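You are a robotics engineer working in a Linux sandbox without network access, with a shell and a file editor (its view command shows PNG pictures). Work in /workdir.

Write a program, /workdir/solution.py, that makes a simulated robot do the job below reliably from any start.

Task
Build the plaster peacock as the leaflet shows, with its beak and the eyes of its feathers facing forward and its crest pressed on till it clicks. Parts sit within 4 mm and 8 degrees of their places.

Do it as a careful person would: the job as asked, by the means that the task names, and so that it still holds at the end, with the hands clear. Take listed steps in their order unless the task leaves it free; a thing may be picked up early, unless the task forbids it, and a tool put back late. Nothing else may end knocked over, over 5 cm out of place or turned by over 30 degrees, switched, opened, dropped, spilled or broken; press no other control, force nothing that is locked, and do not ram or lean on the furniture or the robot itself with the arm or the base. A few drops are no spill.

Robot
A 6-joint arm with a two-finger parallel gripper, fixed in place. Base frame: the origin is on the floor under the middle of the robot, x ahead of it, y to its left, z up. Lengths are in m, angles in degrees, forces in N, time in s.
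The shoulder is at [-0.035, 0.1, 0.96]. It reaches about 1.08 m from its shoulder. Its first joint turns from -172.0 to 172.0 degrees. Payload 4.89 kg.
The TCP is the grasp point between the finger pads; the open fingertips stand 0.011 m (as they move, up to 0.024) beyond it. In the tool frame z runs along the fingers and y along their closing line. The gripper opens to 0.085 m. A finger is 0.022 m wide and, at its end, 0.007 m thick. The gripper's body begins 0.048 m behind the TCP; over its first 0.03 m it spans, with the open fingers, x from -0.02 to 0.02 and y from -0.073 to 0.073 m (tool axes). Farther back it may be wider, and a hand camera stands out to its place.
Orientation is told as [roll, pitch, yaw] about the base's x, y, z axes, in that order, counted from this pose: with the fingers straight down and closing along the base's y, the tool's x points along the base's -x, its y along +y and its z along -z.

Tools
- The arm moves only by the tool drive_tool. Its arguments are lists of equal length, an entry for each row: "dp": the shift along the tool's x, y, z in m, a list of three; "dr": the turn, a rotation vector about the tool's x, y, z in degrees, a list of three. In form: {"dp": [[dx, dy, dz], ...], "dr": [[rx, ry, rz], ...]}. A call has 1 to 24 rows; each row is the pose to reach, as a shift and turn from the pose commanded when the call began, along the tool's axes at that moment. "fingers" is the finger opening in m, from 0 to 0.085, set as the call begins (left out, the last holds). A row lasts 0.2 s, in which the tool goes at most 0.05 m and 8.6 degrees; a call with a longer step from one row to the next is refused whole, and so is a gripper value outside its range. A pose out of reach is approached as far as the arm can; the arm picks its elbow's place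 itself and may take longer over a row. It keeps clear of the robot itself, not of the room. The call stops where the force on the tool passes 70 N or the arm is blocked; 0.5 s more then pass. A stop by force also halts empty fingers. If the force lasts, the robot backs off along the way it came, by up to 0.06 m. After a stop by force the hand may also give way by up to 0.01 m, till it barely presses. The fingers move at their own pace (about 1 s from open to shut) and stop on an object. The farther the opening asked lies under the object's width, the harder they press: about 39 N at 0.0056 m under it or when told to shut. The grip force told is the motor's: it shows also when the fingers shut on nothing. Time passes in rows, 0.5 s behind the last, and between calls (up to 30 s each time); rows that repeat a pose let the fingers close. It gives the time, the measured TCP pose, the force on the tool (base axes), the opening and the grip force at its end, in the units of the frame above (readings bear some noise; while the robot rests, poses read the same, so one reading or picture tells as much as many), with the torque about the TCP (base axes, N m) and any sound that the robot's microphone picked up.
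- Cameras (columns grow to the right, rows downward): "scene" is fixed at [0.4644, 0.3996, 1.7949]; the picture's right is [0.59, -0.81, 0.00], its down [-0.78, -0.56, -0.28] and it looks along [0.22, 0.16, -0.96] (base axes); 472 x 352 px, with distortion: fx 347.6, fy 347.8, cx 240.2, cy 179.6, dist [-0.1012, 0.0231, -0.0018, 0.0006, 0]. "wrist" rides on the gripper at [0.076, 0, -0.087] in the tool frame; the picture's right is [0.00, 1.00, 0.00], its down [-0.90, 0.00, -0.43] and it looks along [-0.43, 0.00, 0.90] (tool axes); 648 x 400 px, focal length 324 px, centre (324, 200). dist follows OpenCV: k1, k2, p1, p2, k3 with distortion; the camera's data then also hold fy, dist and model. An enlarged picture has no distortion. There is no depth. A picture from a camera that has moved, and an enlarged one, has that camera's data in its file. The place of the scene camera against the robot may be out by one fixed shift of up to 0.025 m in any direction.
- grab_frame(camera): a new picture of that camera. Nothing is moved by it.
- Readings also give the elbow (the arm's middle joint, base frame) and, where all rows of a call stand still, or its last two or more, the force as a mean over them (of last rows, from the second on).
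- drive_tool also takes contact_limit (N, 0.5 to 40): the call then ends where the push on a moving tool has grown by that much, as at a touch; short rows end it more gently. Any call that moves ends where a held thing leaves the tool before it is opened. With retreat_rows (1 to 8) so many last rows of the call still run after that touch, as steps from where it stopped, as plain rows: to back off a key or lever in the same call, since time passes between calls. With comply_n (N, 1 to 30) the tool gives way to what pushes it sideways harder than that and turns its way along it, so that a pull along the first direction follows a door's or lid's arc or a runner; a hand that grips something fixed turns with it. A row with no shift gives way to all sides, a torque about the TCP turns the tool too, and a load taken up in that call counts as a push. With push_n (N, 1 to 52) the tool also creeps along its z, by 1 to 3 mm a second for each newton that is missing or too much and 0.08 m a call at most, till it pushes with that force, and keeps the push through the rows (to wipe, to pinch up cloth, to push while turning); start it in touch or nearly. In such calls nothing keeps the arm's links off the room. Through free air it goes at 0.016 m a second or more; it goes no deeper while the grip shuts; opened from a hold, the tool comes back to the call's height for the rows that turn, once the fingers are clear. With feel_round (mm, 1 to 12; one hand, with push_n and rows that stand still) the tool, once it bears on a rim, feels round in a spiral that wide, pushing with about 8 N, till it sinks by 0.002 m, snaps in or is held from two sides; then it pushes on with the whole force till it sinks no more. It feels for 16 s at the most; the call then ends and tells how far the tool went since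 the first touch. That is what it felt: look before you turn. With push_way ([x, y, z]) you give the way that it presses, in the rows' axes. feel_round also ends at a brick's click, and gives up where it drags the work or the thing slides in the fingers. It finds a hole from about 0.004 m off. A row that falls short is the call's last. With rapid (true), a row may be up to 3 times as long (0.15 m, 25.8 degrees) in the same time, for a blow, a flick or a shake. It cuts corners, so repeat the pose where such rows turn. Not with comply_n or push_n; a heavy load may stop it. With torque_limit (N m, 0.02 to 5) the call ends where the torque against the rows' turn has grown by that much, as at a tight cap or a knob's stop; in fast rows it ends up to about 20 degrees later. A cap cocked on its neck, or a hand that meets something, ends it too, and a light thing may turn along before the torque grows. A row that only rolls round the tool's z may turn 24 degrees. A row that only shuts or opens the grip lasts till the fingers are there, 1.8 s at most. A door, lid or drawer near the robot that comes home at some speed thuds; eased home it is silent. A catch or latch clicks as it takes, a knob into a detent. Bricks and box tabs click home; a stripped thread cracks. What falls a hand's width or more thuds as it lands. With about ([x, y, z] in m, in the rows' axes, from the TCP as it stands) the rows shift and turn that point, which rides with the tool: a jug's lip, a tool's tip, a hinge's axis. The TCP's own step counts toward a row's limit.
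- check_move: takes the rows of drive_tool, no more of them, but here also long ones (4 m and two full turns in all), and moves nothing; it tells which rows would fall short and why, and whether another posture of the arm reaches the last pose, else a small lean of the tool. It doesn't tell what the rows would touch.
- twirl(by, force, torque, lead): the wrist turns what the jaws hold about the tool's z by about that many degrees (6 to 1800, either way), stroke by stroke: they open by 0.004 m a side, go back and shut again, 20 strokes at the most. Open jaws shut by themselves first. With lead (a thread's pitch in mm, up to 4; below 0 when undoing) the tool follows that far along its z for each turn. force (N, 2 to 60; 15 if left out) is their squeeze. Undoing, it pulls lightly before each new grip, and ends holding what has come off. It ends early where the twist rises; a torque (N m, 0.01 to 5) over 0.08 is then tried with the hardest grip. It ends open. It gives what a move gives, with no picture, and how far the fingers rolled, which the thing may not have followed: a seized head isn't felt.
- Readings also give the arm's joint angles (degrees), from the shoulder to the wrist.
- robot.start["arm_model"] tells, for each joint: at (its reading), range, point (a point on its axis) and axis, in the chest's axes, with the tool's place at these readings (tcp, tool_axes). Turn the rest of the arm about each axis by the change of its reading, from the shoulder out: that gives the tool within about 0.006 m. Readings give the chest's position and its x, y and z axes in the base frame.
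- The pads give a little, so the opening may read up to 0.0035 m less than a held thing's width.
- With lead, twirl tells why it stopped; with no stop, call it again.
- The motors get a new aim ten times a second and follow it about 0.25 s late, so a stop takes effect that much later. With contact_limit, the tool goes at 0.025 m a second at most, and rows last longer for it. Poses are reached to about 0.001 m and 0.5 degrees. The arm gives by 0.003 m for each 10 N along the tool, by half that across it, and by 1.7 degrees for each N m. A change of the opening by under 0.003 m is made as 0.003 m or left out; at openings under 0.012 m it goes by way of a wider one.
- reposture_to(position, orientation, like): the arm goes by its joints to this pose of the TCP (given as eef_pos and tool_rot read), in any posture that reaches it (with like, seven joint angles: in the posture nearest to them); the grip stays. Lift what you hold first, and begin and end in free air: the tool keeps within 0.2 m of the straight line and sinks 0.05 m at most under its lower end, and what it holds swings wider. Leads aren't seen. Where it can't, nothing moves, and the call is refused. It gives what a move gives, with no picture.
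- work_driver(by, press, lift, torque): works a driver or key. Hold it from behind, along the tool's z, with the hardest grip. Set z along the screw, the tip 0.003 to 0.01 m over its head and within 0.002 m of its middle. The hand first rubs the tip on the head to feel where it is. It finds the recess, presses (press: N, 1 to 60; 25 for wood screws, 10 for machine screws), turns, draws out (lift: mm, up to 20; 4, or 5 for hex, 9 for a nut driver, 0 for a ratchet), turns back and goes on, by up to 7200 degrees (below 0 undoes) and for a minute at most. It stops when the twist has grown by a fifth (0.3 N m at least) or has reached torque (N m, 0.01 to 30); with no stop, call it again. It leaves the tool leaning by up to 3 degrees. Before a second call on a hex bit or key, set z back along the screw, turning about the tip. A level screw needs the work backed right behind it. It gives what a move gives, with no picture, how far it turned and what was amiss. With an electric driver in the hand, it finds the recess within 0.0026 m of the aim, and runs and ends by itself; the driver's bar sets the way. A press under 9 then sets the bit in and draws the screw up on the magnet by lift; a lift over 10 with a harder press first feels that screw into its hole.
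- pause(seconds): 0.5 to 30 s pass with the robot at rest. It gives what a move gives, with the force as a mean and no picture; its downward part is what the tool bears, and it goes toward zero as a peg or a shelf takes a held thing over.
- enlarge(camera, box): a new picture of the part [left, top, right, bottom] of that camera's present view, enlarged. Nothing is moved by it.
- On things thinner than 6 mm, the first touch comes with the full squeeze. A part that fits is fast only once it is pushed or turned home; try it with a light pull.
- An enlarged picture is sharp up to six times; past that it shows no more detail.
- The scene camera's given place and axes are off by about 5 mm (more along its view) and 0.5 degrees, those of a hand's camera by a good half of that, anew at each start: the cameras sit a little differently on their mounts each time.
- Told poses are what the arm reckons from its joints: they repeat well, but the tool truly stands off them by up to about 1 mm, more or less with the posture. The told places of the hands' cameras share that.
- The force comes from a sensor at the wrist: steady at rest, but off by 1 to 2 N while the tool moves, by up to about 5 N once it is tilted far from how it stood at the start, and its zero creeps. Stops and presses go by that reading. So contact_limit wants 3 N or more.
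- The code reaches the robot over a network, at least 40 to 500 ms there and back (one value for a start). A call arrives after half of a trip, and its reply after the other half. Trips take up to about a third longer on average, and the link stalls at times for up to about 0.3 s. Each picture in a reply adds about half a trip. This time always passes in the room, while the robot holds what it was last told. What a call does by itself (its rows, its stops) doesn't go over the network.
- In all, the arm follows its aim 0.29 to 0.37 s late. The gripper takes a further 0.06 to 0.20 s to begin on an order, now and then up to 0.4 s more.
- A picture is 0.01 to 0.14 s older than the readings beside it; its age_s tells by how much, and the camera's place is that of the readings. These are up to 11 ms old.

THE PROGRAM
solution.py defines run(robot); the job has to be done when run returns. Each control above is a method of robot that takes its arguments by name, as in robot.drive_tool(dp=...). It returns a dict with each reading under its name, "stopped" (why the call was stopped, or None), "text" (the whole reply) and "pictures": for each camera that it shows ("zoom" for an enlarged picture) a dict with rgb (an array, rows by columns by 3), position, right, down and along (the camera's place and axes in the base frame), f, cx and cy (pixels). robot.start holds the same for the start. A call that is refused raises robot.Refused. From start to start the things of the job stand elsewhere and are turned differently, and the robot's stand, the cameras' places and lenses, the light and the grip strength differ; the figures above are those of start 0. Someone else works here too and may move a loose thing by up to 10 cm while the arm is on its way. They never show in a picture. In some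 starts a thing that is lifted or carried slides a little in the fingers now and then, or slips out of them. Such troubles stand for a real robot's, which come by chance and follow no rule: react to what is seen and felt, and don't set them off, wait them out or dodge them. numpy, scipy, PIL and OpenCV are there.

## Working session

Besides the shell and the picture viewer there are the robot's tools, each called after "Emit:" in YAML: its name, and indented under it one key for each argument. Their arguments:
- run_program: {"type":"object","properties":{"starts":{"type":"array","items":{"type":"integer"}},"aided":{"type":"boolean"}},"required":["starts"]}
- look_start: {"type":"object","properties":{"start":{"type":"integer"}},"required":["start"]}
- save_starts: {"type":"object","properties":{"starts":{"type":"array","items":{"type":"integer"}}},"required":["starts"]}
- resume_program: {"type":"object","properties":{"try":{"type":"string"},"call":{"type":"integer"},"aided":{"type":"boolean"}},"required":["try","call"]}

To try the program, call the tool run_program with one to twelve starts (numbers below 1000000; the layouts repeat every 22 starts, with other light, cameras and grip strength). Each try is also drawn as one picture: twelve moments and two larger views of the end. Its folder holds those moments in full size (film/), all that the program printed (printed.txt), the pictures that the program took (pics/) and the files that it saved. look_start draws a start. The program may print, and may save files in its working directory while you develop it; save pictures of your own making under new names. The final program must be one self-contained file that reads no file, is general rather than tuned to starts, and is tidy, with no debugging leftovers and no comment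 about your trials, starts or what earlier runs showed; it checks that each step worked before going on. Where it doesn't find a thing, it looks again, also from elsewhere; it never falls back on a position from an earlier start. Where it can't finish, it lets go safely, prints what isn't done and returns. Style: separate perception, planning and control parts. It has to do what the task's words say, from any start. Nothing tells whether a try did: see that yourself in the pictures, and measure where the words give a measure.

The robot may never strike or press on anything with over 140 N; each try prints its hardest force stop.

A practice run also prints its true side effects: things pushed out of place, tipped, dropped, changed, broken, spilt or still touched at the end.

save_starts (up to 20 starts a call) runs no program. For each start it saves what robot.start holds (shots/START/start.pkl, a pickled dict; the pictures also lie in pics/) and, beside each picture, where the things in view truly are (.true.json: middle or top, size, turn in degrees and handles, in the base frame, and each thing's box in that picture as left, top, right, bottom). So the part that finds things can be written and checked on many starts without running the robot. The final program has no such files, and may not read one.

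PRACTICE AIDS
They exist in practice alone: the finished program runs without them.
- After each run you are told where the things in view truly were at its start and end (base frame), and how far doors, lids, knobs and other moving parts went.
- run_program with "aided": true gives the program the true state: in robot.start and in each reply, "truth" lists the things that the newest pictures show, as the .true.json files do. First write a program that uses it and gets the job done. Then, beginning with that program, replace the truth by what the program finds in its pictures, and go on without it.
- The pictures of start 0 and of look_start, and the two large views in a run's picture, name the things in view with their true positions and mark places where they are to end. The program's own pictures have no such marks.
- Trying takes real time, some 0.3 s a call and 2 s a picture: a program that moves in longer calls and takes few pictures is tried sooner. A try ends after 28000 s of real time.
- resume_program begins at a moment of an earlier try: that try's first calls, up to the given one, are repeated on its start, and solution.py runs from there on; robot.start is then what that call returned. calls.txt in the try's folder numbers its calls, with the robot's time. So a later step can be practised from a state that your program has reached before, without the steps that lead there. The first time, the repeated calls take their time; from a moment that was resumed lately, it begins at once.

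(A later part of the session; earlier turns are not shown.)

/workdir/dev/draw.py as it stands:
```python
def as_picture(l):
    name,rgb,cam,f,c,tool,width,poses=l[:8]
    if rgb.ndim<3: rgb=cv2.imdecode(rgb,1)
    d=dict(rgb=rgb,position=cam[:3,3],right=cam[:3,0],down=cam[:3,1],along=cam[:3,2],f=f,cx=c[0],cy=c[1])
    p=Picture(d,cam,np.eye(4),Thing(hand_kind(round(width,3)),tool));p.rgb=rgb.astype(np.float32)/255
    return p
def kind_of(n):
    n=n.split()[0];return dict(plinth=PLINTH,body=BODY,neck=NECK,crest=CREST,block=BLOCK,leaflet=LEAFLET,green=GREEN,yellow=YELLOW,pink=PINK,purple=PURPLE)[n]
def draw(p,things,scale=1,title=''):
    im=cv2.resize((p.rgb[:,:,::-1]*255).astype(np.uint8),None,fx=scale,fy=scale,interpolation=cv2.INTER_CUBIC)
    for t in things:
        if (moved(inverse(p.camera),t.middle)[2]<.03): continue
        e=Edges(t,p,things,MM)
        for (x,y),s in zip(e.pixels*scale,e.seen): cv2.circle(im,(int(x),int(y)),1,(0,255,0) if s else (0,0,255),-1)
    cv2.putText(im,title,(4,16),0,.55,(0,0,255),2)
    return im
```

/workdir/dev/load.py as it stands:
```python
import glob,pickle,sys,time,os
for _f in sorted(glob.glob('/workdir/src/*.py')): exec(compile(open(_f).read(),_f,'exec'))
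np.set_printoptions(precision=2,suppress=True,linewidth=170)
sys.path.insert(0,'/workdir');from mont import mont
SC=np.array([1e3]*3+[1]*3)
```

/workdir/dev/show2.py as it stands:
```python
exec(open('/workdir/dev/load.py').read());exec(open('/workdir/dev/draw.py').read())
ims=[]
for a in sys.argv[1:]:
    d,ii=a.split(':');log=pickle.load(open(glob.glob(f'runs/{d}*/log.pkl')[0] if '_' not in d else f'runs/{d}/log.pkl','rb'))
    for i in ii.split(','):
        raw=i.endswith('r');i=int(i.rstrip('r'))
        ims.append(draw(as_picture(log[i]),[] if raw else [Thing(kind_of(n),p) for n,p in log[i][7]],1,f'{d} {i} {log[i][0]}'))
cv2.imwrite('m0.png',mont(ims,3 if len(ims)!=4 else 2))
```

```bash
cd /workdir && cat src/c1_fit.py src/c2_world.py
```

```text
# ============================================================================
# Perception: pictures, paints, and fitting a model's edges to a picture
# ============================================================================

# Hue, its tolerance and the least saturation of the coloured paints.
HUES = {"blue": (222, 22, 0.33), "green": (113, 41, 0.33), "teal": (177, 24, 0.28), "pink": (336, 20, 0.3),
        "purple": (274, 24, 0.28), "yellow": (47, 16, 0.64), "gold": (44, 24, 0.6)}


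def ramp(value, middle, width):
    return np.clip((value - middle) / width + 0.5, 0, 1)


def likeness(paint, hsv):
    """How much colours look like a paint: 0 to 1, or a relative brightness for the plain paints."""
    hue, saturation, value = hsv[..., 0], hsv[..., 1], hsv[..., 2]
    if paint == "dark":
        return -np.log(value + 0.06)
    if paint == "wood":
        return 2.5 * np.log(value + 0.06)
    if paint == "white":
        return ramp(-saturation, -0.27, 0.3) * ramp(value, 0.22, 0.1)
    middle, tolerance, least = HUES[paint]
    like = ramp(-abs((hue - middle + 180) % 360 - 180), -tolerance, 10) * ramp(saturation, least, 0.14)
    if paint in ("gold", "yellow"):
        glint = ramp(value, 0.8, 0.08) * ramp(-abs(hue - 58), -13, 6) * ramp(saturation, 0.2, 0.1)
        like = np.maximum(like, glint)
    if paint == "gold":
        like = np.maximum(like, ramp(value, 0.82, 0.06) * ramp(-saturation, -0.22, 0.1))
    return like


def shows_paint(paint, hsv):
    return likeness(paint, hsv) > (1.2 if paint == "dark" else 0.5)


def told_camera(data):
    axes = np.array([data["right"], data["down"], data["along"]]).T
    return rigid(Rotation.from_matrix(axes).as_matrix(), data["position"])


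class Picture:
    """An undistorted picture with its camera; columns and rows count from the picture's corner."""

    def __init__(self, data, told, correction=np.eye(4), hand=None):
        self.told, self.camera = told, told @ correction
        self.f, self.centre = data["f"], np.array([data["cx"], data["cy"]])
        self.rgb = cv2.GaussianBlur(np.asarray(data["rgb"], np.float32) / 255, (0, 0), 0.7)
        self.size = np.array(self.rgb.shape[1::-1])
        self.hand = [hand] if hand else []

    def project(self, points, camera=None):
        local = moved(inverse(self.camera if camera is None else camera), points)
        return self.centre + self.f * local[..., :2] / np.maximum(local[..., 2:], 0.01)

    def rays(self, pixels):
        flat = (pixels - self.centre) / self.f
        return unit(np.concatenate([flat, np.ones(flat.shape[:-1] + (1,))], -1)) @ self.camera[:3, :3].T

    def on_level(self, pixels, height):
        """Where the pixels' rays meet a level plane."""
        rays = self.rays(pixels)
        return self.camera[:3, 3] + rays * (height - self.camera[2, 3]) / np.minimum(rays[..., 2:], -1e-3)

    def shows(self, pixels, border=0):
        return ((pixels >= border) & (pixels < self.size - border)).all(-1)

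    def pixels_per_metre(self, point):
        return self.f / np.linalg.norm(point - self.camera[:3, 3])

    def colours(self, pixels):
        at = (pixels - 0.5).astype(np.float32)
        return cv2.remap(self.rgb, at[..., 0], at[..., 1], cv2.INTER_LINEAR, borderMode=cv2.BORDER_REPLICATE)

    def mask(self, paint):
        """Where a coloured paint shows without glare."""
        hsv = cv2.cvtColor(self.rgb, cv2.COLOR_RGB2HSV)
        return shows_paint(paint, hsv) & (hsv[..., 1] > (0.45 if paint == "gold" else 0.1))

    def first_hits(self, pixels, things):
        """For each pixel the depth, the thing and the paint that it should show."""
        rays = self.rays(pixels)
        depths = np.full(len(rays), np.inf)
        owners, paints = np.full(len(rays), None), np.full(len(rays), "", "U8")
        for thing in things:
            back = inverse(thing.pose)
            origin, local = moved(back, self.camera[:3, 3]), rays @ back[:3, :3].T
            for piece in thing.kind.pieces:
                here = piece.ray_depths(origin, local)
                nearer = here < depths
                depths[nearer], owners[nearer], paints[nearer] = here[nearer], thing, piece.paint
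        return depths, owners, paints


class Edges:
    """The edges that a thing should show in a picture, and where they are found within `reach` metres."""

    def __init__(self, thing, picture, others, reach):
        self.picture, self.height = picture, thing.kind.corners[-1, 2]
        self.scale = picture.pixels_per_metre(thing.middle)
        self._predict(thing, others)
        self.found, self.seen = self.pixels.copy(), np.zeros(len(self.pixels), bool)
        if len(self.pixels):
            self._search(np.maximum(reach * self.scale + self.slacks, 2.5))

    def _predict(self, thing, others):
        picture, rows = self.picture, []
        spacing = max(3.0, thing.kind.radius * self.scale / 28)
        eye = moved(inverse(thing.pose), picture.camera[:3, 3])
        for piece in thing.kind.pieces:
            if not piece.traced or piece.edge_on(eye):
                continue
            flat = picture.project(moved(thing.pose, piece.points))
            order = cv2.convexHull(flat.astype(np.float32), returnPoints=False).ravel()
            a, b = order, np.roll(order, -1)
            lengths = np.linalg.norm(flat[b] - flat[a], axis=1) + 1e-9
            ends = np.cumsum(lengths)
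            count = int(np.clip(ends[-1] / spacing, 4, 400))
            along = (np.arange(count) + 0.5) * ends[-1] / count
            side = np.searchsorted(ends, along)
            share = 1 - (ends[side] - along)[:, None] / lengths[side, None]
            tangents = (flat[b] - flat[a])[side] / lengths[side, None]
            rows.append((piece.points[a[side]] * (1 - share) + piece.points[b[side]] * share,
                         tangents[:, ::-1] * [1, -1], np.full(count, piece.paint, "U8"), np.full(count, piece.slack)))
        points, normals, paints, slacks = (np.concatenate(column) for column in zip(*rows))
        world = moved(thing.pose, points)
        pixels = picture.project(world)
        own = np.linalg.norm(world - picture.camera[:3, 3], axis=1)
        probes = np.concatenate([pixels + normals * offset for offset in (-0.8, 0.8, 3.0, 2.5 * MM * self.scale)])
        things = [thing] + [other for other in others if other is not thing] + picture.hand
        depths, owners, met = (column.reshape(4, -1) for column in picture.first_hits(probes, things))
        in_front = (owners != thing) & (depths < own - 3 * MM)
        covered = in_front[1] | in_front[2] | (in_front[3] & (met[3] != "hand"))
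        keep = (picture.shows(pixels, 4) & (owners[0] == thing) & (met[0] == paints) & ~covered
                & (depths[0] > own - 12 * MM) & (met[1] != paints) & (met[2] != paints))
        self.points, self.normals, self.paints = points[keep], normals[keep], paints[keep]
        self.pixels, self.slacks = pixels[keep], slacks[keep] * self.scale

    def _search(self, reaches):
        offsets = np.arange(-np.ceil(reaches.max()) - 3, np.ceil(reaches.max()) + 3.1, 0.5)
        line = self.pixels[:, None] + offsets[None, :, None] * self.normals[:, None]
        sideways = self.normals[:, None, ::-1] * [1, -1]
        profile = np.mean([self.picture.colours(line + k * sideways) for k in (-1, 0, 1)], axis=0)
        hsv = cv2.cvtColor(profile, cv2.COLOR_RGB2HSV)
        like = np.zeros(profile.shape[:2])
        for paint in set(self.paints):
            like[self.paints == paint] = likeness(paint, hsv[self.paints == paint])
        inner = offsets[3:-3]
        fall = like[:, :-6] - like[:, 6:]
        slope = np.linalg.norm(profile[:, 2:-4] - profile[:, 4:-2], axis=2)
        contrast = np.linalg.norm(profile[:, :-6] - profile[:, 6:], axis=2)
        fall[(abs(inner) > reaches[:, None] + 2) | (contrast < 0.05)] = 0
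        score = np.clip(fall, 0, 1) * np.sqrt(slope) * np.exp(-0.5 * (inner / reaches[:, None]) ** 2)
        best = score.argmax(1)
        near = abs(inner - inner[best, None]) < 1.1
        best = np.where(near, slope, 0).argmax(1)
        near = abs(inner - inner[best, None]) < 1.1
        weights = near * (slope + 1e-6) ** 2
        self.found = self.pixels + self.normals * ((weights @ inner) / weights.sum(1))[:, None]
        self.seen = np.where(near, fall, 0).max(1) > 0.35

    def misses(self, pose, camera=None):
        """By how many pixels the model at this pose misses each edge that was found."""
        flat = self.picture.project(moved(pose, self.points[self.seen]), camera)
        return ((flat - self.found[self.seen]) * self.normals[self.seen]).sum(1)

    def residuals(self, pose, camera, reach, swells=(0.0,)):
        """Weighted misses; by `swells`, from its foot to its top, the thing looks bigger than its model."""
        swell = np.interp(self.points[self.seen, 2], np.linspace(0, self.height, len(swells)), swells)
        noise = np.hypot(0.4, 0.1 * MM * self.scale) + 3 * self.slacks[self.seen]
        width = np.maximum(1.5 * noise, reach * self.scale / 3)
        misses = self.misses(pose, camera) + swell * self.scale
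        softened = np.sign(misses) * width * np.sqrt(np.log1p((misses / width) ** 2))
        return softened / noise / np.sqrt(max(1.0, len(misses) / 40))

    def matched(self, pose):
        return (abs(self.misses(pose)) < np.hypot(1.0, 0.45 * MM * self.scale) + self.slacks[self.seen]).sum()


class Match(namedtuple("Match", "found expected")):
    """How many edge points were found where the model expects them."""

    @property
    def share(self):
        return self.found / max(self.expected, 20)

    @property
    def evidence(self):
        return 2 * self.found - self.expected


def fit(thing, pictures, others, spread, reaches=(4 * MM, 2 * MM, 1 * MM, 0.6 * MM), pivot=None):
    """Moves the thing to where the pictures show it; tells how many of its edges agree with them.

    `spread` tells how far it may be off along and about the axes of the `pivot` frame.
    """
    start, step = thing.pose, np.zeros(10)
    pivot = start if pivot is None else pivot
    rest = inverse(pivot) @ start
    for reach in reaches:
        edges = [Edges(thing, picture, others, reach) for picture in pictures]

        def residuals(x):
            pose = pivot @ twist(x[:6] * spread) @ rest
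            return np.concatenate([x] + [e.residuals(pose, None, reach, x[6:] * 0.2 * MM) for e in edges])

        step = least_squares(residuals, step, max_nfev=12, xtol=1e-4, ftol=1e-4).x
        thing.pose = pivot @ twist(step[:6] * spread) @ rest
    return Match(sum(e.matched(thing.pose) for e in edges), sum(len(e.points) for e in edges))


def calibrate(plinth, pictures, others):
    """Finds the hand camera's error on its mount from pictures of the plinth; returns the correction."""
    spread = np.array([20 * MM, 20 * MM, 10 * MM, 0.05, 0.05, 5, 3 * MM, 3 * MM, 4 * MM, 0.4, 0.4, 0.4])
    start, step = plinth.pose, np.zeros(12)
    for reach in np.array([6, 5, 3, 2, 1, 1]) * MM:
        edges = [Edges(plinth, picture, others, reach) for picture in pictures]

        def residuals(x):
            pose, correction = start @ twist((x * spread)[:6]), twist((x * spread)[6:])
            return np.concatenate([3 * x] + [e.residuals(pose, e.picture.told @ correction, max(reach, 2 * MM))
                                             for e in edges])

        step = least_squares(residuals, step, max_nfev=15).x
        plinth.pose, correction = start @ twist((step * spread)[:6]), twist((step * spread)[6:])
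        for picture in pictures:
            picture.camera = picture.told @ correction
    return correction


# ============================================================================
# Perception: what is known of the table and the things on it
# ============================================================================

class Table:
    """Maps of the table's top: its outline, and where it is bare or bears known things."""

    CELL, REACH = 4 * MM, 1.4

    def __init__(self):
        self.outline = self.usable = np.zeros((int(2 * self.REACH / self.CELL),) * 2, bool)

    def places(self):
        along = (np.arange(len(self.usable)) + 0.5) * self.CELL - self.REACH
        return np.stack(np.meshgrid(along, along, indexing="ij"), -1)

    def cells(self, points):
        index = np.clip(((points[..., :2] + self.REACH) / self.CELL).astype(int), 0, len(self.usable) - 1)
        return index[..., 0], index[..., 1]

    def look_up(self, layer, points):
        return layer[self.cells(points)]

    def room(self, things):
        """For each cell the distance to the table's edge or to the nearest of the things."""
        free = self.usable.astype(np.uint8)
        for thing in things:
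            outline = np.column_stack(self.cells(moved(thing.pose, thing.kind.points))[::-1]).astype(np.int32)
            cv2.fillConvexPoly(free, cv2.convexHull(outline), 0)
        return cv2.distanceTransform(free, cv2.DIST_L2, cv2.DIST_MASK_PRECISE) * self.CELL


class World:
    """The things that have been found, the table, and the height of its top."""

    def __init__(self):
        self.things, self.table, self.level = [], Table(), None

    def all_of(self, kind):
        return [thing for thing in self.things if thing.kind is kind]

    def one_of(self, kind):
        return next(iter(self.all_of(kind)), None)

    def without(self, *left_out):
        return [thing for thing in self.things if thing not in left_out]

    def riders(self, host):
        """The things that are plugged into a host, and those on them."""
        direct = [thing for thing in self.things if thing.seat and thing.seat.host is host]
        return direct + [rider for thing in direct for rider in self.riders(thing)]

    def put(self, thing, pose):
        """Gives a thing a new pose, and takes what is plugged into it along."""
        for rider in self.riders(thing):
            rider.pose = pose @ inverse(thing.pose) @ rider.pose
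        thing.pose = pose

    def built_in(self, thing):
        return bool(thing.seat) and (thing.seat.host.kind is PLINTH or self.built_in(thing.seat.host))

    def vacant(self, pose, mover=None):
        return not any(thing.seat and np.linalg.norm(thing.pose[:3, 3] - pose[:3, 3]) < 8 * MM
                       for thing in self.without(mover))

    def block_seats(self):
        return [Seat(block, socket @ turn("z", yaw), BLOCK_DEPTH) for block in self.all_of(BLOCK)
                for socket in BLOCK_SOCKETS for yaw in (0, 90, 180, 270)]

    def open_places(self, step):
        return [place for place in step.places
                if not any(thing.seat and thing.seat.place is place for thing in self.things)]

    def open_steps(self):
        return [step for step in STEPS if self.open_places(step)]

    def spares(self, step):
        """The parts for a step that are not in their places; only those on the plinth, if there are such."""
        spares = [thing for thing in self.all_of(step.kind)
                  if not (thing.seat and any(thing.seat.place is place for place in step.places))]
        return [thing for thing in spares if self.built_in(thing)] or spares
```

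```bash
cd /workdir && cat src/c3_find.py
```

```text
# ============================================================================
# Perception: finding things in pictures
# ============================================================================

Blob = namedtuple("Blob", "pixel area")


def silhouettes(picture, things, paints=None):
    """Where the things should show, with a narrow border; with `paints` only these pieces and the printed leaflet."""
    mask = np.zeros(picture.size[::-1], np.uint8)
    for thing in things + picture.hand:
        border = min(int(6 * MM * picture.pixels_per_metre(thing.middle)) + 2, 24)
        for piece in thing.kind.pieces:
            points = moved(thing.pose, piece.points)
            ahead = moved(inverse(picture.camera), points)[:, 2].mean() > 0.01
            if ahead and (paints is None or piece.paint in paints or thing.kind is LEAFLET):
                outline = cv2.convexHull(picture.project(points).astype(np.int32))
                cv2.fillConvexPoly(mask, outline, 1)
                cv2.polylines(mask, [outline], True, 1, border)
    return mask > 0


def strange_blobs(picture, paint, things):
    """Patches of a paint that none of the things accounts for, the largest first."""
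    mask = (picture.mask(paint) & ~silhouettes(picture, things, HUES)).astype(np.uint8)
    mask = cv2.morphologyEx(mask, cv2.MORPH_OPEN, np.ones((2, 2), np.uint8), anchor=(0, 0))
    _, _, stats, centres = cv2.connectedComponentsWithStats(mask)
    blobs = [Blob(centre + 1.5, area) for centre, area in zip(centres[1:], stats[1:, cv2.CC_STAT_AREA]) if area > 11]
    return sorted(blobs, key=lambda blob: -blob.area)


def sightings(picture, kind, world):
    """Points over the table where a patch of paint could be a thing of this kind, the likeliest first."""
    found = []
    for blob in strange_blobs(picture, kind.paint, world.things):
        point = picture.on_level(blob.pixel, world.level + kind.painted_centre[2] / 2)
        share = blob.area / picture.pixels_per_metre(point) ** 2 / kind.painted_area
        if 0.2 < share < 4 and world.table.look_up(world.table.outline, point) and picture.shows(blob.pixel, 8):
            found.append((abs(math.log(share)), point))
    return [point for _, point in sorted(found, key=lambda pair: pair[0])]


class Patch:
    """A coarse grid of pixels round a point, for comparing guesses at a thing with what the picture shows."""

    def __init__(self, picture, kind, point, others):
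        self.picture, self.kind = picture, kind
        middle, half = picture.project(point), 1.25 * kind.radius * picture.pixels_per_metre(point)
        grid = np.linspace(-half, half, 44)
        pixels = middle + np.stack(np.meshgrid(grid, grid), -1).reshape(-1, 2)
        pixels = pixels[picture.shows(pixels)]
        self.pixels, self.depths = pixels, picture.first_hits(pixels, others + picture.hand)[0]
        hsv = cv2.cvtColor(picture.colours(pixels[None]), cv2.COLOR_RGB2HSV)[0]
        self.seen = {piece.paint: shows_paint(piece.paint, hsv) for piece in kind.pieces}
        cells, free = tuple(pixels.astype(int).T[::-1]), ~silhouettes(picture, others, HUES)
        painted = np.any([picture.mask(paint) for paint in self.seen if paint in HUES], axis=0)
        painted = cv2.morphologyEx(painted.astype(np.uint8), cv2.MORPH_CLOSE, np.ones((5, 5), np.uint8))
        labels = cv2.connectedComponents(painted * free)[1][cells] * picture.mask(kind.paint)[cells]
        votes = np.bincount(labels, (labels > 0) / (np.sum((pixels - middle) ** 2, axis=1) / half ** 2 + 0.03), 2)
        self.free, self.own = free[cells], labels == max(votes.argmax(), 1)

    def paints(self, pose):
        depths, _, paints = self.picture.first_hits(self.pixels, [Thing(self.kind, pose)])
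        return np.where(depths < self.depths, paints, "")

    def centred(self, pose):
        """The pose shifted over the table till its paint lies where the picture has it."""
        drawn = (self.paints(pose) == self.kind.paint) & self.free
        if not drawn.any() or not self.own.any():
            return pose
        height = moved(pose, self.kind.painted_centre)[2]
        here, there = (self.picture.on_level(self.pixels[mask].mean(0), height) for mask in (drawn, self.own))
        return rigid(position=there - here) @ pose

    def agreement(self, pose):
        """The share of the pixels in which the thing at this pose shows as the picture has it."""
        paints = self.paints(pose)
        plain = (paints != "") & (paints != self.kind.paint) & ~self.seen[self.kind.paint]
        exact = np.any([(paints == paint) & seen for paint, seen in self.seen.items()], axis=0)
        return (exact.sum() + 0.6 * (plain & ~exact).sum()) / max(((paints != "") | self.own).sum(), 1)


def on_table(thing, pictures, others, reaches=(6 * MM, 3 * MM, 1.5 * MM, 1 * MM), spread=8 * MM):
    """Fits a thing that rests on something level."""
    upright = thing.kind.turned and abs(thing.pose[2, 2]) > 0.9
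    spreads = (spread, spread, 0.4 * MM, 0.3, 0.3, 0.01 if upright else min(8, 70 * spread / thing.kind.radius))
    return fit(thing, pictures, others, spreads, reaches, rigid(position=thing.middle))


def recognise(kind, picture, point, level, others):
    """The thing of this kind that shows round a point, resting at a level, and its score from 0 to 1."""
    patch, pixel, guesses = Patch(picture, kind, point, others), picture.project(point), []
    for rest in kind.rests[:1] if kind is PLINTH else kind.rests:
        for yaw in range(0, 15 if kind.turned and abs(rest[2, 2]) > 0.9 else 360, 15):
            pose = standing(0, 0, level, yaw) @ rest
            centre = moved(pose, kind.painted_centre)
            pose = patch.centred(rigid(position=picture.on_level(pixel, centre[2]) - centre) @ pose)
            guesses.append((patch.agreement(pose), pose))
    starts = []
    for _, pose in sorted(guesses, key=lambda guess: -guess[0]):
        if len(starts) < 5 and all(gap(pose, other)[1] > 40 for other in starts):
            starts.append(pose)
    results = []

    def refine(start):
        thing = Thing(kind, start)
        match = on_table(thing, [picture], others)
        results.append((patch.agreement(thing.pose), match, thing))
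        most = max(20, *(match.expected for _, match, _ in results))
        return max(results, key=lambda result: result[0] + result[1].evidence / most / 3)

    _, _, best = [refine(start) for start in starts][-1]
    agreement, match, best = refine(kind.laid(best.pose @ turn("z", 180), moved(best.pose, kind.points)[:, 2].min()))
    return best, (agreement + match.share) / 2


def find_plinth(pictures):
    """The plinth, from pictures taken at several places; None if it is in fewer than two of them."""
    marks = [(blob, picture) for picture in pictures for blob in strange_blobs(picture, PLINTH.paint, [])[:3]]
    pairs = sorted(itertools.combinations(marks, 2), key=lambda pair: -min(blob.area for blob, _ in pair))
    for (blob, picture), (other_blob, other) in pairs:
        if other is picture:
            continue
        rays = np.c_[picture.rays(blob.pixel), -other.rays(other_blob.pixel)]
        base = other.camera[:3, 3] - picture.camera[:3, 3]
        depths = np.linalg.lstsq(rays, base, rcond=None)[0]
        share = blob.area * (depths[0] / picture.f) ** 2 / PLINTH.painted_area
        if np.linalg.norm(rays @ depths - base) > 20 * MM or depths.min() < 0.1 or not 0.25 < share < 3:
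            continue
        point = picture.camera[:3, 3] + rays[:, 0] * depths[0]
        plinth, _ = recognise(PLINTH, picture, point, point[2] - PLINTH.painted_centre[2], [])
        spread = (20 * MM, 20 * MM, 20 * MM, 0.01, 0.01, 8)
        fit(plinth, pictures, [], spread, np.array([16, 12, 8, 5, 3]) * MM)
        if Patch(picture, PLINTH, point, []).agreement(plinth.pose) > 0.6:
            return plinth
    return None


def map_table(world, pictures):
    """Learns the table's colour round the plinth and marks where its top is; returns each picture's bare pixels."""
    table = world.table
    places = np.dstack([table.places(), np.full(table.usable.shape, world.level)])
    around = abs(np.linalg.norm(places - world.one_of(PLINTH).pose[:3, 3], axis=-1) - 0.17) < 0.04
    seen, bare, masks = np.zeros_like(around), np.zeros_like(around), []
    for picture in pictures:
        pixels = picture.project(places)
        cells = tuple(np.clip(pixels, 0, picture.size - 1).astype(int).transpose(2, 0, 1)[::-1])
        visible = picture.shows(pixels) & ~silhouettes(picture, world.things)[cells]
        hsv = cv2.cvtColor(picture.rgb, cv2.COLOR_RGB2HSV)
        samples = hsv[cells][visible & around]
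        if len(samples) > 200:
            hue, saturation, _ = np.median(samples[samples[:, 1] >= np.median(samples[:, 1])], axis=0)
        masks.append((abs(hsv[..., 0] - hue) < 16) & (hsv[..., 1] > 0.62 * saturation))
        seen, bare = seen | visible, bare | (visible & masks[-1][cells])
    speck = np.ones((4, 4), np.uint8)
    _, labels = cv2.connectedComponents(cv2.morphologyEx(bare.astype(np.uint8), cv2.MORPH_OPEN, speck))
    top = np.isin(labels, labels[around & (labels > 0)])
    outline = np.zeros(top.shape, np.uint8)
    cv2.fillConvexPoly(outline, cv2.convexHull(np.argwhere(top)[:, ::-1].astype(np.int32)), 1)
    table.outline = outline > 0
    table.usable = table.outline & (cv2.morphologyEx((seen & ~bare).astype(np.uint8), cv2.MORPH_OPEN, speck) == 0)
    return masks


def find_leaflet(world, pictures, bare_masks):
    """The leaflet, by the edges of its board against the bare table; None if there are none such."""
    table, corners = world.table, LEAFLET.pieces[0].points
    width, up = corners[:, 0].max(), unit(corners[corners[:, 2].argmax()] * (0, 1, 1))
    rim = [((x, 0, 0), up) for x in np.linspace(-0.95, 0.95, 20) * width]
    rim += [(up * along + (side * width, 0, 0), (-side, 0, 0)) for along in np.linspace(0.02, 0.16, 8) for side in (-1, 1)]
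    points, inward = (np.array(column, float) for column in zip(*rim))
    probes = np.stack([points + 13 * MM * inward, points - 13 * MM * inward])
    edge = cv2.morphologyEx(table.usable.astype(np.uint8), cv2.MORPH_GRADIENT, np.ones((3, 3), np.uint8)) > 0
    edge[1::2] = edge[:, 1::2] = False
    feet = np.c_[table.places()[edge], np.full(edge.sum(), world.level)]
    open_masks = [~silhouettes(picture, world.things) for picture in pictures]
    best, best_pose = 0.0, None
    for yaw in range(0, 360, 3):
        places = feet[table.look_up(table.outline, feet + moved(turn("z", yaw), (0, 0.06, 0)))]
        scores = np.zeros(len(places))
        for picture, bare, clear in zip(pictures, bare_masks, open_masks):
            pixels = picture.project(places[:, None, None] + moved(turn("z", yaw), probes))
            columns, rows = np.moveaxis(np.clip(pixels, 0, picture.size - 1).astype(int), -1, 0)
            valid, is_bare = (picture.shows(pixels) & clear[rows, columns]).all(1), bare[rows, columns]
            scores += (valid & ~is_bare[:, 0] & is_bare[:, 1]).mean(1) - (valid & is_bare[:, 0]).mean(1)
        if scores.max(initial=0) > best:
            best, best_pose = scores.max(), standing(*places[scores.argmax()], yaw)
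    if best < 0.6:
        return None
    leaflet = Thing(LEAFLET, best_pose)
    on_table(leaflet, pictures, world.things, np.array([16, 10, 6]) * MM)
    return leaflet


def seat_in_blocks(world, pictures, held=None):
    """Seats the standing feathers in their drying blocks, which are looked for under them where need be."""
    for feather in [thing for thing in world.without(held) if thing.kind.name == "feather" and thing.pose[2, 2] > 0.9]:
        if world.built_in(feather):
            continue
        if not block_seat(world, feather):
            tried = []
            for socket, yaw in itertools.product(BLOCK_SOCKETS, (0, 90)):
                block = Thing(BLOCK, feather.pose @ turn("z", yaw) @ inverse(socket))
                share = on_table(block, pictures, world.things, np.array([14, 8, 4, 3]) * MM).share
                holds = np.linalg.norm((block.pose @ socket - feather.pose)[:3, 3]) < 10 * MM
                tried.append((share * holds, block))
            share, block = max(tried, key=lambda pair: pair[0])
            if share > 0.55:
                overlapped = [old for old in world.all_of(BLOCK) if gap(old.pose, block.pose)[0] < 0.12]
                world.things = world.without(*overlapped) + [block]
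        feather.seat = block_seat(world, feather)
        feather.pose = feather.seat.pose if feather.seat else feather.pose


def block_seat(world, feather):
    near = [seat for seat in world.block_seats() if gap(seat.pose, feather.pose)[0] < 10 * MM]
    return min(near, key=lambda seat: gap(seat.pose, feather.pose)[1], default=None)


def fit_seated(thing, pictures, others, heights=(0.0,)):
    """Fits a thing in its seat, which it may not have reached the bottom of."""
    seat, home, results = thing.seat, thing.home(), []
    for height in heights:
        thing.pose = home @ shift(z=height)
        spread = (0.7 * MM, 0.7 * MM, 3 * MM, 2, 2, 0.01 if thing.kind.turned else 2)
        results.append((fit(thing, pictures, others, spread, pivot=home @ shift(z=seat.depth * 0.7)), thing.pose))
    match, thing.pose = max(results, key=lambda result: result[0].evidence)
    return match


def fit_held(thing, pivot, picture, others, firm=False):
    """Fits a thing between the pads, where it may have slid or swung; `firm` says that its depth there is known."""
    start, results = thing.pose, []
    spread = (2 * MM, 0.5 * MM, (0.2 if firm else 1.5) * MM, 1, 3, 0.01 if thing.kind.turned else 1)
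    for swing in (0, -5, 5, -10, 10, -17, 17, -25, 25):
        thing.pose = pivot @ turn("y", swing) @ inverse(pivot) @ start
        match = fit(thing, [picture], others, spread, np.array([6, 3, 1.5, 0.8, 0.6]) * MM, pivot)
        results.append((match.evidence - 8 * bool(swing) - abs(swing) / 4, match, thing.pose))
        if match.share > 0.97:
            break
    _, match, thing.pose = max(results, key=lambda result: result[0])
    return match
```

```bash
cd /workdir && python dev/show2.py 021_start3:9,18,10,13 && ls -la m0.png; cat src/d2_grips.py
```

```text
-rw-r--r-- 1 agent agent 1333773 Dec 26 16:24 m0.png


# ============================================================================
# Planning: grips, and how to bring a part to its seat
# ============================================================================

STAND_OFF = 55 * MM
HOVER, AIM = 25 * MM, 7 * MM


class Grip:
    """The tool's pose in a thing's frame, the thing's width between the pads, and where they touch it (tool frame)."""

    def __init__(self, kind, tool, width, touch, cost):
        self.kind, self.tool, self.width, self.touch, self.cost = kind, tool, width, touch, cost
        self.opening = min(width + 22 * MM, WIDEST)

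    def with_tool(self, tool):
        """The same grip after the thing has moved in it."""
        grip = Grip(self.kind, tool, self.width, self.touch, self.cost)
        grip.shows_peg = self.shows_peg
        return grip

    def shows_peg(self):
        """Whether the camera has a good view of the thing's peg, if it has one."""
        camera = (self.tool @ CAMERA)[:3, 3]
        to_peg = unit(camera * (1, 1, 0)) * 3.5 * MM + UP * 2 * MM - camera
        depth = min(piece.ray_depths(camera, unit(to_peg)[None])[0] for piece in self.kind.pieces)
        in_view = unit(to_peg) @ (self.tool @ CAMERA)[:3, 2] > 0.92
        return not self.kind.pegged or (in_view and depth > np.linalg.norm(to_peg) - 12 * MM)

    def can_aim(self, room, pose, depth):
        """Whether the camera can watch the thing's peg, if it has one, enter a seat."""
        eye = (pose @ shift(z=depth + AIM) @ self.tool @ CAMERA)[:3, 3]
        rim = unit((self.tool @ CAMERA)[:3, 3] * (1, 1, 0)) * 4 * MM + UP * (depth + AIM / 2)
        return not self.kind.pegged or (self.shows_peg and not room.hides(moved(pose, rim), eye))

    def poses(self, pose, way_out):
        """Tool poses at a thing: gripping it, backed off from it, and drawing it out."""
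        tool = pose @ self.tool
        return [tool, rigid(position=way_out) @ tool, tool @ shift(z=-STAND_OFF),
                rigid(position=way_out / 2) @ tool, tool @ shift(z=-STAND_OFF / 2)]

    def clearances(self, room, poses):
        yield room.round_hand(poses[0], self.width)
        for tool in poses:
            yield room.round_hand(tool, self.opening)


@functools.lru_cache(maxsize=None)
def grips_of(kind):
    """All grips in which the pads close squarely on a pinch and nothing else of the hand touches."""
    grips = []
    for pinch, side in itertools.product(kind.pinches, (1, -1)):
        line = side * np.array(pinch.line, float)
        down = unit(line * line[2] - UP)
        base = rigid(np.c_[np.cross(line, down), line, down], np.array(pinch.middle) * MM)
        for angle, (rank, (x, z)) in itertools.product(range(-180, 180, 10), enumerate(pinch.spots)):
            tool = base @ turn("y", angle) @ shift(-x * MM, 0, -z * MM)
            local = moved(inverse(tool), kind.skin)
            between_pads = local[(abs(local[:, 0]) < 11 * MM) & (abs(local[:, 2] - 4 * MM) < 19 * MM), 1]
            width, offset = np.ptp(between_pads), (between_pads.max() + between_pads.min()) / 2
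            cost = pinch.cost + 0.1 * rank + 0.6 * min(abs(angle) / 45, 2) ** 2
            grip = Grip(kind, tool @ shift(y=offset), width, shift(x * MM, 0, z * MM), cost)
            local = local - (0, offset, 0)
            passing = np.vstack([local + UP * back for back in (0, 0.02, 0.04)])
            if (abs(offset) < 2 * MM and width < WIDEST - 10 * MM
                    and box_distances(local, hand_boxes(round(width, 3))[:, 2:]).min() > 1.5 * MM
                    and box_distances(passing, hand_boxes(round(grip.opening, 3))).min() > 4 * MM):
                grips.append(grip)
    return sorted(grips, key=lambda grip: grip.cost)


class Stop:
    """A pose in which a thing rests, on the table or in a seat."""

    def __init__(self, pose, seat=None, cost=0.0):
        self.pose, self.seat, self.cost = pose, seat, cost
        self.way_out = pose[:3, 2] * (seat.depth + HOVER) if seat else UP * 1.5 * HOVER


def berth_merit(room, grip, pose, way_out, least, slack=0.0):
    """How well the arm can grip a thing at a pose and draw it out; None if it keeps less than `least` off things."""
    downward = -pose[2, :3] @ grip.tool[:3, 2]
    if downward < 0.4 or room.over_table(pose @ grip.tool, grip.width) < least:
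        return None
    poses = grip.poses(pose, way_out)
    postures = list(itertools.takewhile(lambda joints: joints is not None, (joints_for(p, slack) for p in poses)))
    if len(postures) < len(poses) or np.ptp(postures, axis=0).max() > 60:
        return None
    free = AMPLE
    for clearance in itertools.chain(grip.clearances(room, poses), map(room.round_arm, poses[:3], postures)):
        free = min(free, clearance)
        if free < least:
            return None
    return min(free / (12 * MM), 1) + min(np.min(postures, axis=0)[2], 36) / 40 + downward


Pick = namedtuple("Pick", "detours merit grip pose")
Slide = namedtuple("Slide", "grip poses blockers")


class Transfer:
    """Ways to bring a thing to one of the seats, if need be by putting it down and gripping it anew.

    Without seats the goal is any rest that keeps away from the things in `keep_free`.
    """

    def __init__(self, world, thing, seats=(), keep_free=()):
        self.world, self.thing, self.keep_free = world, thing, list(keep_free)
        self.room, self.berths = Room(world.without(thing), world.level), {}
        self.later_room = Room(world.without(thing) + self.keep_free, world.level)
        self.goals = [Stop(seat.pose, seat) for seat in seats] or self.rests

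    def berth(self, grip, stop, taking=False):
        """The merit of a grip at a stop and the thing's pose there, or None."""
        if (grip, stop) not in self.berths:
            self.berths[grip, stop] = max(self._berths(grip, stop, taking), key=lambda berth: berth[0], default=None)
        return self.berths[grip, stop]

    def _berths(self, grip, stop, taking):
        """A grip that is only planned has to meet higher demands than the one that the hand has."""
        planned, plugging = grip in grips_of(grip.kind), stop.seat and not taking
        blind = bool(plugging) and not grip.can_aim(self.room, stop.pose, stop.seat.depth)
        if (blind and planned) or (plugging and stop.seat.host.kind is PLINTH and grip.cost > 1.9):
            return
        room = self.room if taking or stop.seat else self.later_room
        for pose in grip.kind.spun(stop.pose):
            merit = berth_merit(room, grip, pose, stop.way_out, *((4 * MM, 0) if planned else (2 * MM, 3)))
            if merit is not None:
                yield merit - stop.cost - 2 * blind, pose

    def rests(self):
        """Where the thing can be put down for a while."""
        kind, world = self.thing.kind, self.world
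        if kind.name == "feather":
            return [Stop(seat.pose, seat) for seat in world.block_seats() if world.vacant(seat.pose, self.thing)]
        rests = kind.rests if self.thing.pose[2, 2] < 0.7 else kind.rests[:1]
        return [Stop(standing(x, y, world.level, yaw) @ rest, cost=cost + (rest is not rests[0]))
                for x, y, cost in free_spots(world, self.thing, self.keep_free) for rest in rests
                for yaw in range(0, 30 if kind.turned and rest is rests[0] else 360, 30)]

    def stages(self):
        """The goals, then the rests that are one grip away from these, and so on."""
        stops = self.goals
        for _ in range(2):
            yield stops
            onward = (grip for grip in grips_of(self.thing.kind) if any(self.berth(grip, stop) for stop in stops))
            onward = list(itertools.islice(onward, 12 if stops is self.goals and self.thing.pose[2, 2] > 0.7 else None))
            stops = [rest for rest in self.rests if any(self.berth(grip, rest) for grip in onward)]
        yield stops

    def best(self, offers):
        """From (merit, grip) pairs the best that leads on: how many rests it needs, its merit, grip and stop."""
        for detours, stops in enumerate(self.stages()):
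            options = []
            for merit, grip in sorted(offers, key=lambda offer: -offer[0]):
                berths = [(berth, stop) for stop in stops if (berth := self.berth(grip, stop))]
                if berths:
                    (there, pose), stop = max(berths, key=lambda pair: pair[0][0])
                    options.append((detours, merit + there, grip, Stop(pose, stop.seat)))
                if len(options) == 8:
                    break
            if options:
                return max(options, key=lambda option: option[1])
        return None

    def pick(self, avoid=()):
        """The best way from where the thing lies: rests needed, merit, grip, and the thing's pose for that grip."""
        here = Stop(self.thing.pose, self.thing.seat)
        offers = [(berth[0] - grip.cost - sum(grip is bad for bad in avoid), grip) for grip in grips_of(self.thing.kind)
                  if (berth := self.berth(grip, here, taking=True))]
        best = self.best(offers)
        return best and Pick(*best[:3], self.berth(best[2], here, taking=True)[1])

    def drop(self, grip):
        """The stop to bring the thing to in the grip that it has; any rest where none leads on."""
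        best = self.best([(0, grip)]) or Transfer(self.world, self.thing, (), self.keep_free).best([(0, grip)])
        return best and best[3]


def plan_press(world, crest):
    """How to set the shut fingertips on top of the crest, as upright as can be."""
    room = Room(world.without(crest), world.level)
    for tilt in (0, 10, 20):
        options = []
        for spin, side in itertools.product(range(0, 360, 15), (1, -1)):
            tool = standing(0, 0, CREST.corners[-1, 2], spin) @ turn("y", 180 + side * tilt) @ shift(z=-fingertip(0))
            grip = Grip(CREST, tool, 0.0, np.eye(4), 0.0)
            merit = berth_merit(room, grip, crest.pose, UP * HOVER, 4 * MM)
            options += [] if merit is None else [(merit, grip)]
        if options:
            return max(options, key=lambda option: option[0])[1]
    raise NoWay("there is no way to press the crest")


def blockers_of(world, thing, seats, keep_free):
    """The loose parts without any one of which the thing could be brought to one of the seats."""
    blockers = []
    for other in world.without(thing):
        if other.kind.pinches and other.kind is not PLINTH and not world.built_in(other):
            emptier = copy.copy(world)
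            emptier.things = world.without(other)
            blockers += [other] if Transfer(emptier, thing, seats, keep_free).pick() else []
    return blockers


def stranded_parts(world):
    """The small parts that can be taken up now, but not once the steps before theirs are done."""
    site, built, stranded = world.one_of(PLINTH).pose, [], []
    for step, part in finished_layout():
        thing = next(iter(world.spares(step)), None)
        if thing and thing.kind.name != "feather" and not thing.seat:
            gone = {other.kind for other in built}
            room = Room([other for other in world.without(thing) if other.kind not in gone] + built, world.level)
            if not any(berth_merit(room, grip, pose, UP * HOVER, 7 * MM, -3) is not None
                       for grip in grips_of(thing.kind) for pose in thing.kind.spun(thing.pose)):
                stranded += [thing] if Transfer(world, thing, (), peacock_at(site)).pick() else []
        built.append(Thing(part.kind, site @ part.pose))
    return stranded


def free_spots(world, thing, keep_free, count=3):
    """Roomy places on the table within easy reach: x, y and a cost."""
    room = world.table.room(world.without(thing) + keep_free)
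    places = world.table.places().reshape(-1, 2)
    reach = np.linalg.norm(places - SHOULDER[:2], axis=1)
    costs = (12 * np.maximum(0.11 - room.ravel(), 0) + 8 * np.maximum(abs(reach - 0.66) - 0.14, 0)
             + 0.5 * np.linalg.norm(places - thing.middle[:2], axis=1))
    costs[room.ravel() < thing.kind.radius + 10 * MM] = np.inf
    spots = []
    while len(spots) < count and np.isfinite(costs.min()):
        spots.append((*places[costs.argmin()], costs.min()))
        costs[np.linalg.norm(places - spots[-1][:2], axis=1) < 0.12] = np.inf
    return spots


# ============================================================================
# Planning: where the plinth has to stand for the arm to reach all its seats
# ============================================================================

def finished_layout():
    """All parts with their poses on the plinth, in the order of the steps."""
    poses, layout = {PLINTH: np.eye(4)}, []
    for step in STEPS:
        for place in step.places:
            poses[step.kind] = poses[step.host] @ place
            layout.append((step, Thing(step.kind, poses[step.kind])))
    return layout


def peacock_at(site):
    """The plinth and all its parts, as they would stand at a site."""
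    return [Thing(PLINTH, site)] + [Thing(part.kind, site @ part.pose) for _, part in finished_layout()]


@functools.lru_cache(maxsize=None)
def seat_grips(index):
    """Good grips for a part of the finished layout that keep the hand off the earlier parts, with the part's pose."""
    layout = finished_layout()
    step, part = layout[index]
    earlier = [other for at, (its, other) in enumerate(layout) if at < index or (at > index and its is step)]
    room, found = Room(earlier + [Thing(PLINTH, np.eye(4))], 0.0), []
    for grip, pose in itertools.product(grips_of(step.kind), step.kind.spun(part.pose)[::2]):
        poses = grip.poses(pose, pose[:3, 2] * (step.depth + HOVER))
        if grip.cost < 0.5 and grip.can_aim(room, pose, step.depth) and poses[0][2, 2] < -0.4 and all(
                clearance > 5 * MM for clearance in grip.clearances(room, poses)):
            found.append((grip, pose))
    return found[:24]


class Site:
    """Tells whether the rest of the peacock can be built with the plinth at a pose, and how to slide it there."""

    STRIDE, SWING, SPAN = 15 * MM, 10, 16

    def __init__(self, world, ignored=()):
        self.world, self.plinth = world, world.one_of(PLINTH)
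        self.loose = [thing for thing in world.without(self.plinth, *ignored) if not world.built_in(thing)]
        self.tasks = []
        for index, (step, _) in enumerate(finished_layout()):
            if world.open_places(step):
                gone = {part.kind for _, part in finished_layout()[:index + 1]}
                gone -= {step.kind} if len(world.open_places(step)) > 1 else set()
                around = [thing for thing in self.loose if thing.kind not in gone]
                self.tasks.append((index, step, Room(around, world.level)))

    def serves(self, site, least, slack):
        for task in list(self.tasks):
            index, step, room = task
            options = [(grip, site @ pose) for grip, pose in seat_grips(index)]
            pose = options[0][1]
            way_out = pose[:3, 2] * (step.depth + HOVER)
            if (all(berth_merit(room, grip, at, way_out, least, slack) is None for grip, at in options) or
                    min(room.round_thing(step.kind, at) for at in (pose, rigid(position=way_out) @ pose)) < least):
                self.tasks.sort(key=lambda other: other is not task)
                return False
        return True

    def slide(self, least, slack, longest):
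        """The grip and the plinth's poses on the shortest slide to a place that serves, or None."""
        table, start = self.world.table, self.plinth.pose
        if self.serves(start, least, slack):
            return None, [start]
        room, rim = table.room(self.loose), PLINTH.pieces[2].points
        rim = rim[rim[:, 2] == 0]

        def pose_of(state):
            return standing(*(start[:3, 3] + (state[0] * self.STRIDE, state[1] * self.STRIDE, 0)),
                            heading(start[:, 0]) + state[2] * self.SWING)

        def clearance(state):
            return table.look_up(room, moved(pose_of(state), rim)).min()

        shifts, swings = np.arange(-self.SPAN, self.SPAN + 1), np.arange(-18, 19)
        offsets = np.stack(np.meshgrid(shifts, shifts, indexing="ij"), -1)[:, :, None] * self.STRIDE
        free = np.stack([table.look_up(room, moved(pose_of((0, 0, swing)), rim)[:, :2] + offsets).min(-1)
                         for swing in swings], -1)
        margin = min(9 * MM, clearance((0, 0, 0)) - MM)
        states = np.stack(np.meshgrid(shifts, shifts, swings, indexing="ij"), -1).reshape(-1, 3)
        lengths, parents = shortest_ways(free > margin, 1 + 60 * np.maximum(AMPLE - free, 0), len(states) // 2)
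        around, built = Room(self.loose, self.world.level), self.world.riders(self.plinth)
        riders = [(thing.kind, inverse(start) @ thing.pose) for thing in built]
        grips = [grip for grip in grips_of(PLINTH)
                 if berth_merit(Room(built, self.world.level), grip, start, UP * MM, 4 * MM, 30) is not None]
        for node in np.argsort(lengths):
            if lengths[node] * self.STRIDE > longest or not grips:
                return None
            if node == len(states) // 2 or states[node, :2].sum() % 2 or free.flat[node] < 9 * MM:
                continue
            if self.serves(pose_of(states[node]), least, slack):
                way = [node]
                while parents[way[0]] >= 0:
                    way.insert(0, parents[way[0]])
                poses = [pose_of(state) for state in straightened(
                    states[way], lambda state: clearance(state) >= min(free.flat[way].min(), 15 * MM) - 0.5 * MM)]
                if all(around.round_thing(kind, pose @ place) > 8 * MM for pose in poses for kind, place in riders):
                    grip = next((grip for grip in grips if can_slide(around, grip, poses)), None)
                    if grip:
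                        return grip, poses
        return None


def shortest_ways(open_cells, weights, source):
    """Dijkstra's lengths and parents over the open cells of a grid."""
    numbers = np.arange(open_cells.size).reshape(open_cells.shape)
    padded = np.pad(np.where(open_cells, numbers, -1), 1, constant_values=-1)
    links = []
    for step in itertools.product((-1, 0, 1), repeat=3):
        others = np.roll(padded, step, (0, 1, 2))[1:-1, 1:-1, 1:-1]
        linked = open_cells & (others >= 0) & any(step)
        links.append((weights[linked] * np.linalg.norm(step), others[linked], numbers[linked]))
    costs, sources, targets = map(np.concatenate, zip(*links))
    return dijkstra(coo_matrix((costs, (sources, targets)), (numbers.size,) * 2).tocsr(),
                    indices=source, return_predecessors=True)


def straightened(way, allowed):
    """States half a cell apart along a way through a grid, with its corners cut where that is allowed."""
    states, at = [way[0]], 0
    while at < len(way) - 1:
        for to in range(len(way) - 1, at, -1):
            line = np.linspace(way[at], way[to], 2 * abs(way[to] - way[at]).max() + 1)[1:]
            if to == at + 1 or all(map(allowed, line)):
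                break
        states.extend(line)
        at = to
    return states


def can_slide(room, grip, poses):
    tools = [pose @ grip.tool for pose in poses]
    if any(berth_merit(room, grip, pose, UP * 5 * MM, 6 * MM) is None for pose in (poses[0], poses[-1])):
        return False
    postures = [joints_for(tool) for tool in tools]
    return (all(joints is not None for joints in postures) and abs(np.diff(postures, axis=0)).max() < 30
            and all(room.round_robot(joints, grip.width) > 5 * MM for joints in postures)
            and Room([], room.level).round_hand(tools[0], grip.opening) > 5 * MM)


def plan_slide(world):
    """The grip, the plinth's poses on its way, and the parts to clear away first; None if all can or must stay."""
    if Site(world).serves(world.one_of(PLINTH).pose, 6 * MM, 0):
        return None
    small = [thing for thing in world.things if thing.kind in (BODY, NECK, CREST) and not thing.seat]
    for least, slack, longest in ((11 * MM, -6, 0.3), (8 * MM, -2, 0.7)):
        for count in range(len(small) + 1):
            for ignored in itertools.combinations(small, count):
                slide = Site(world, ignored).slide(least, slack, longest)
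                if slide:
                    return Slide(*slide, list(ignored))
    return None
```

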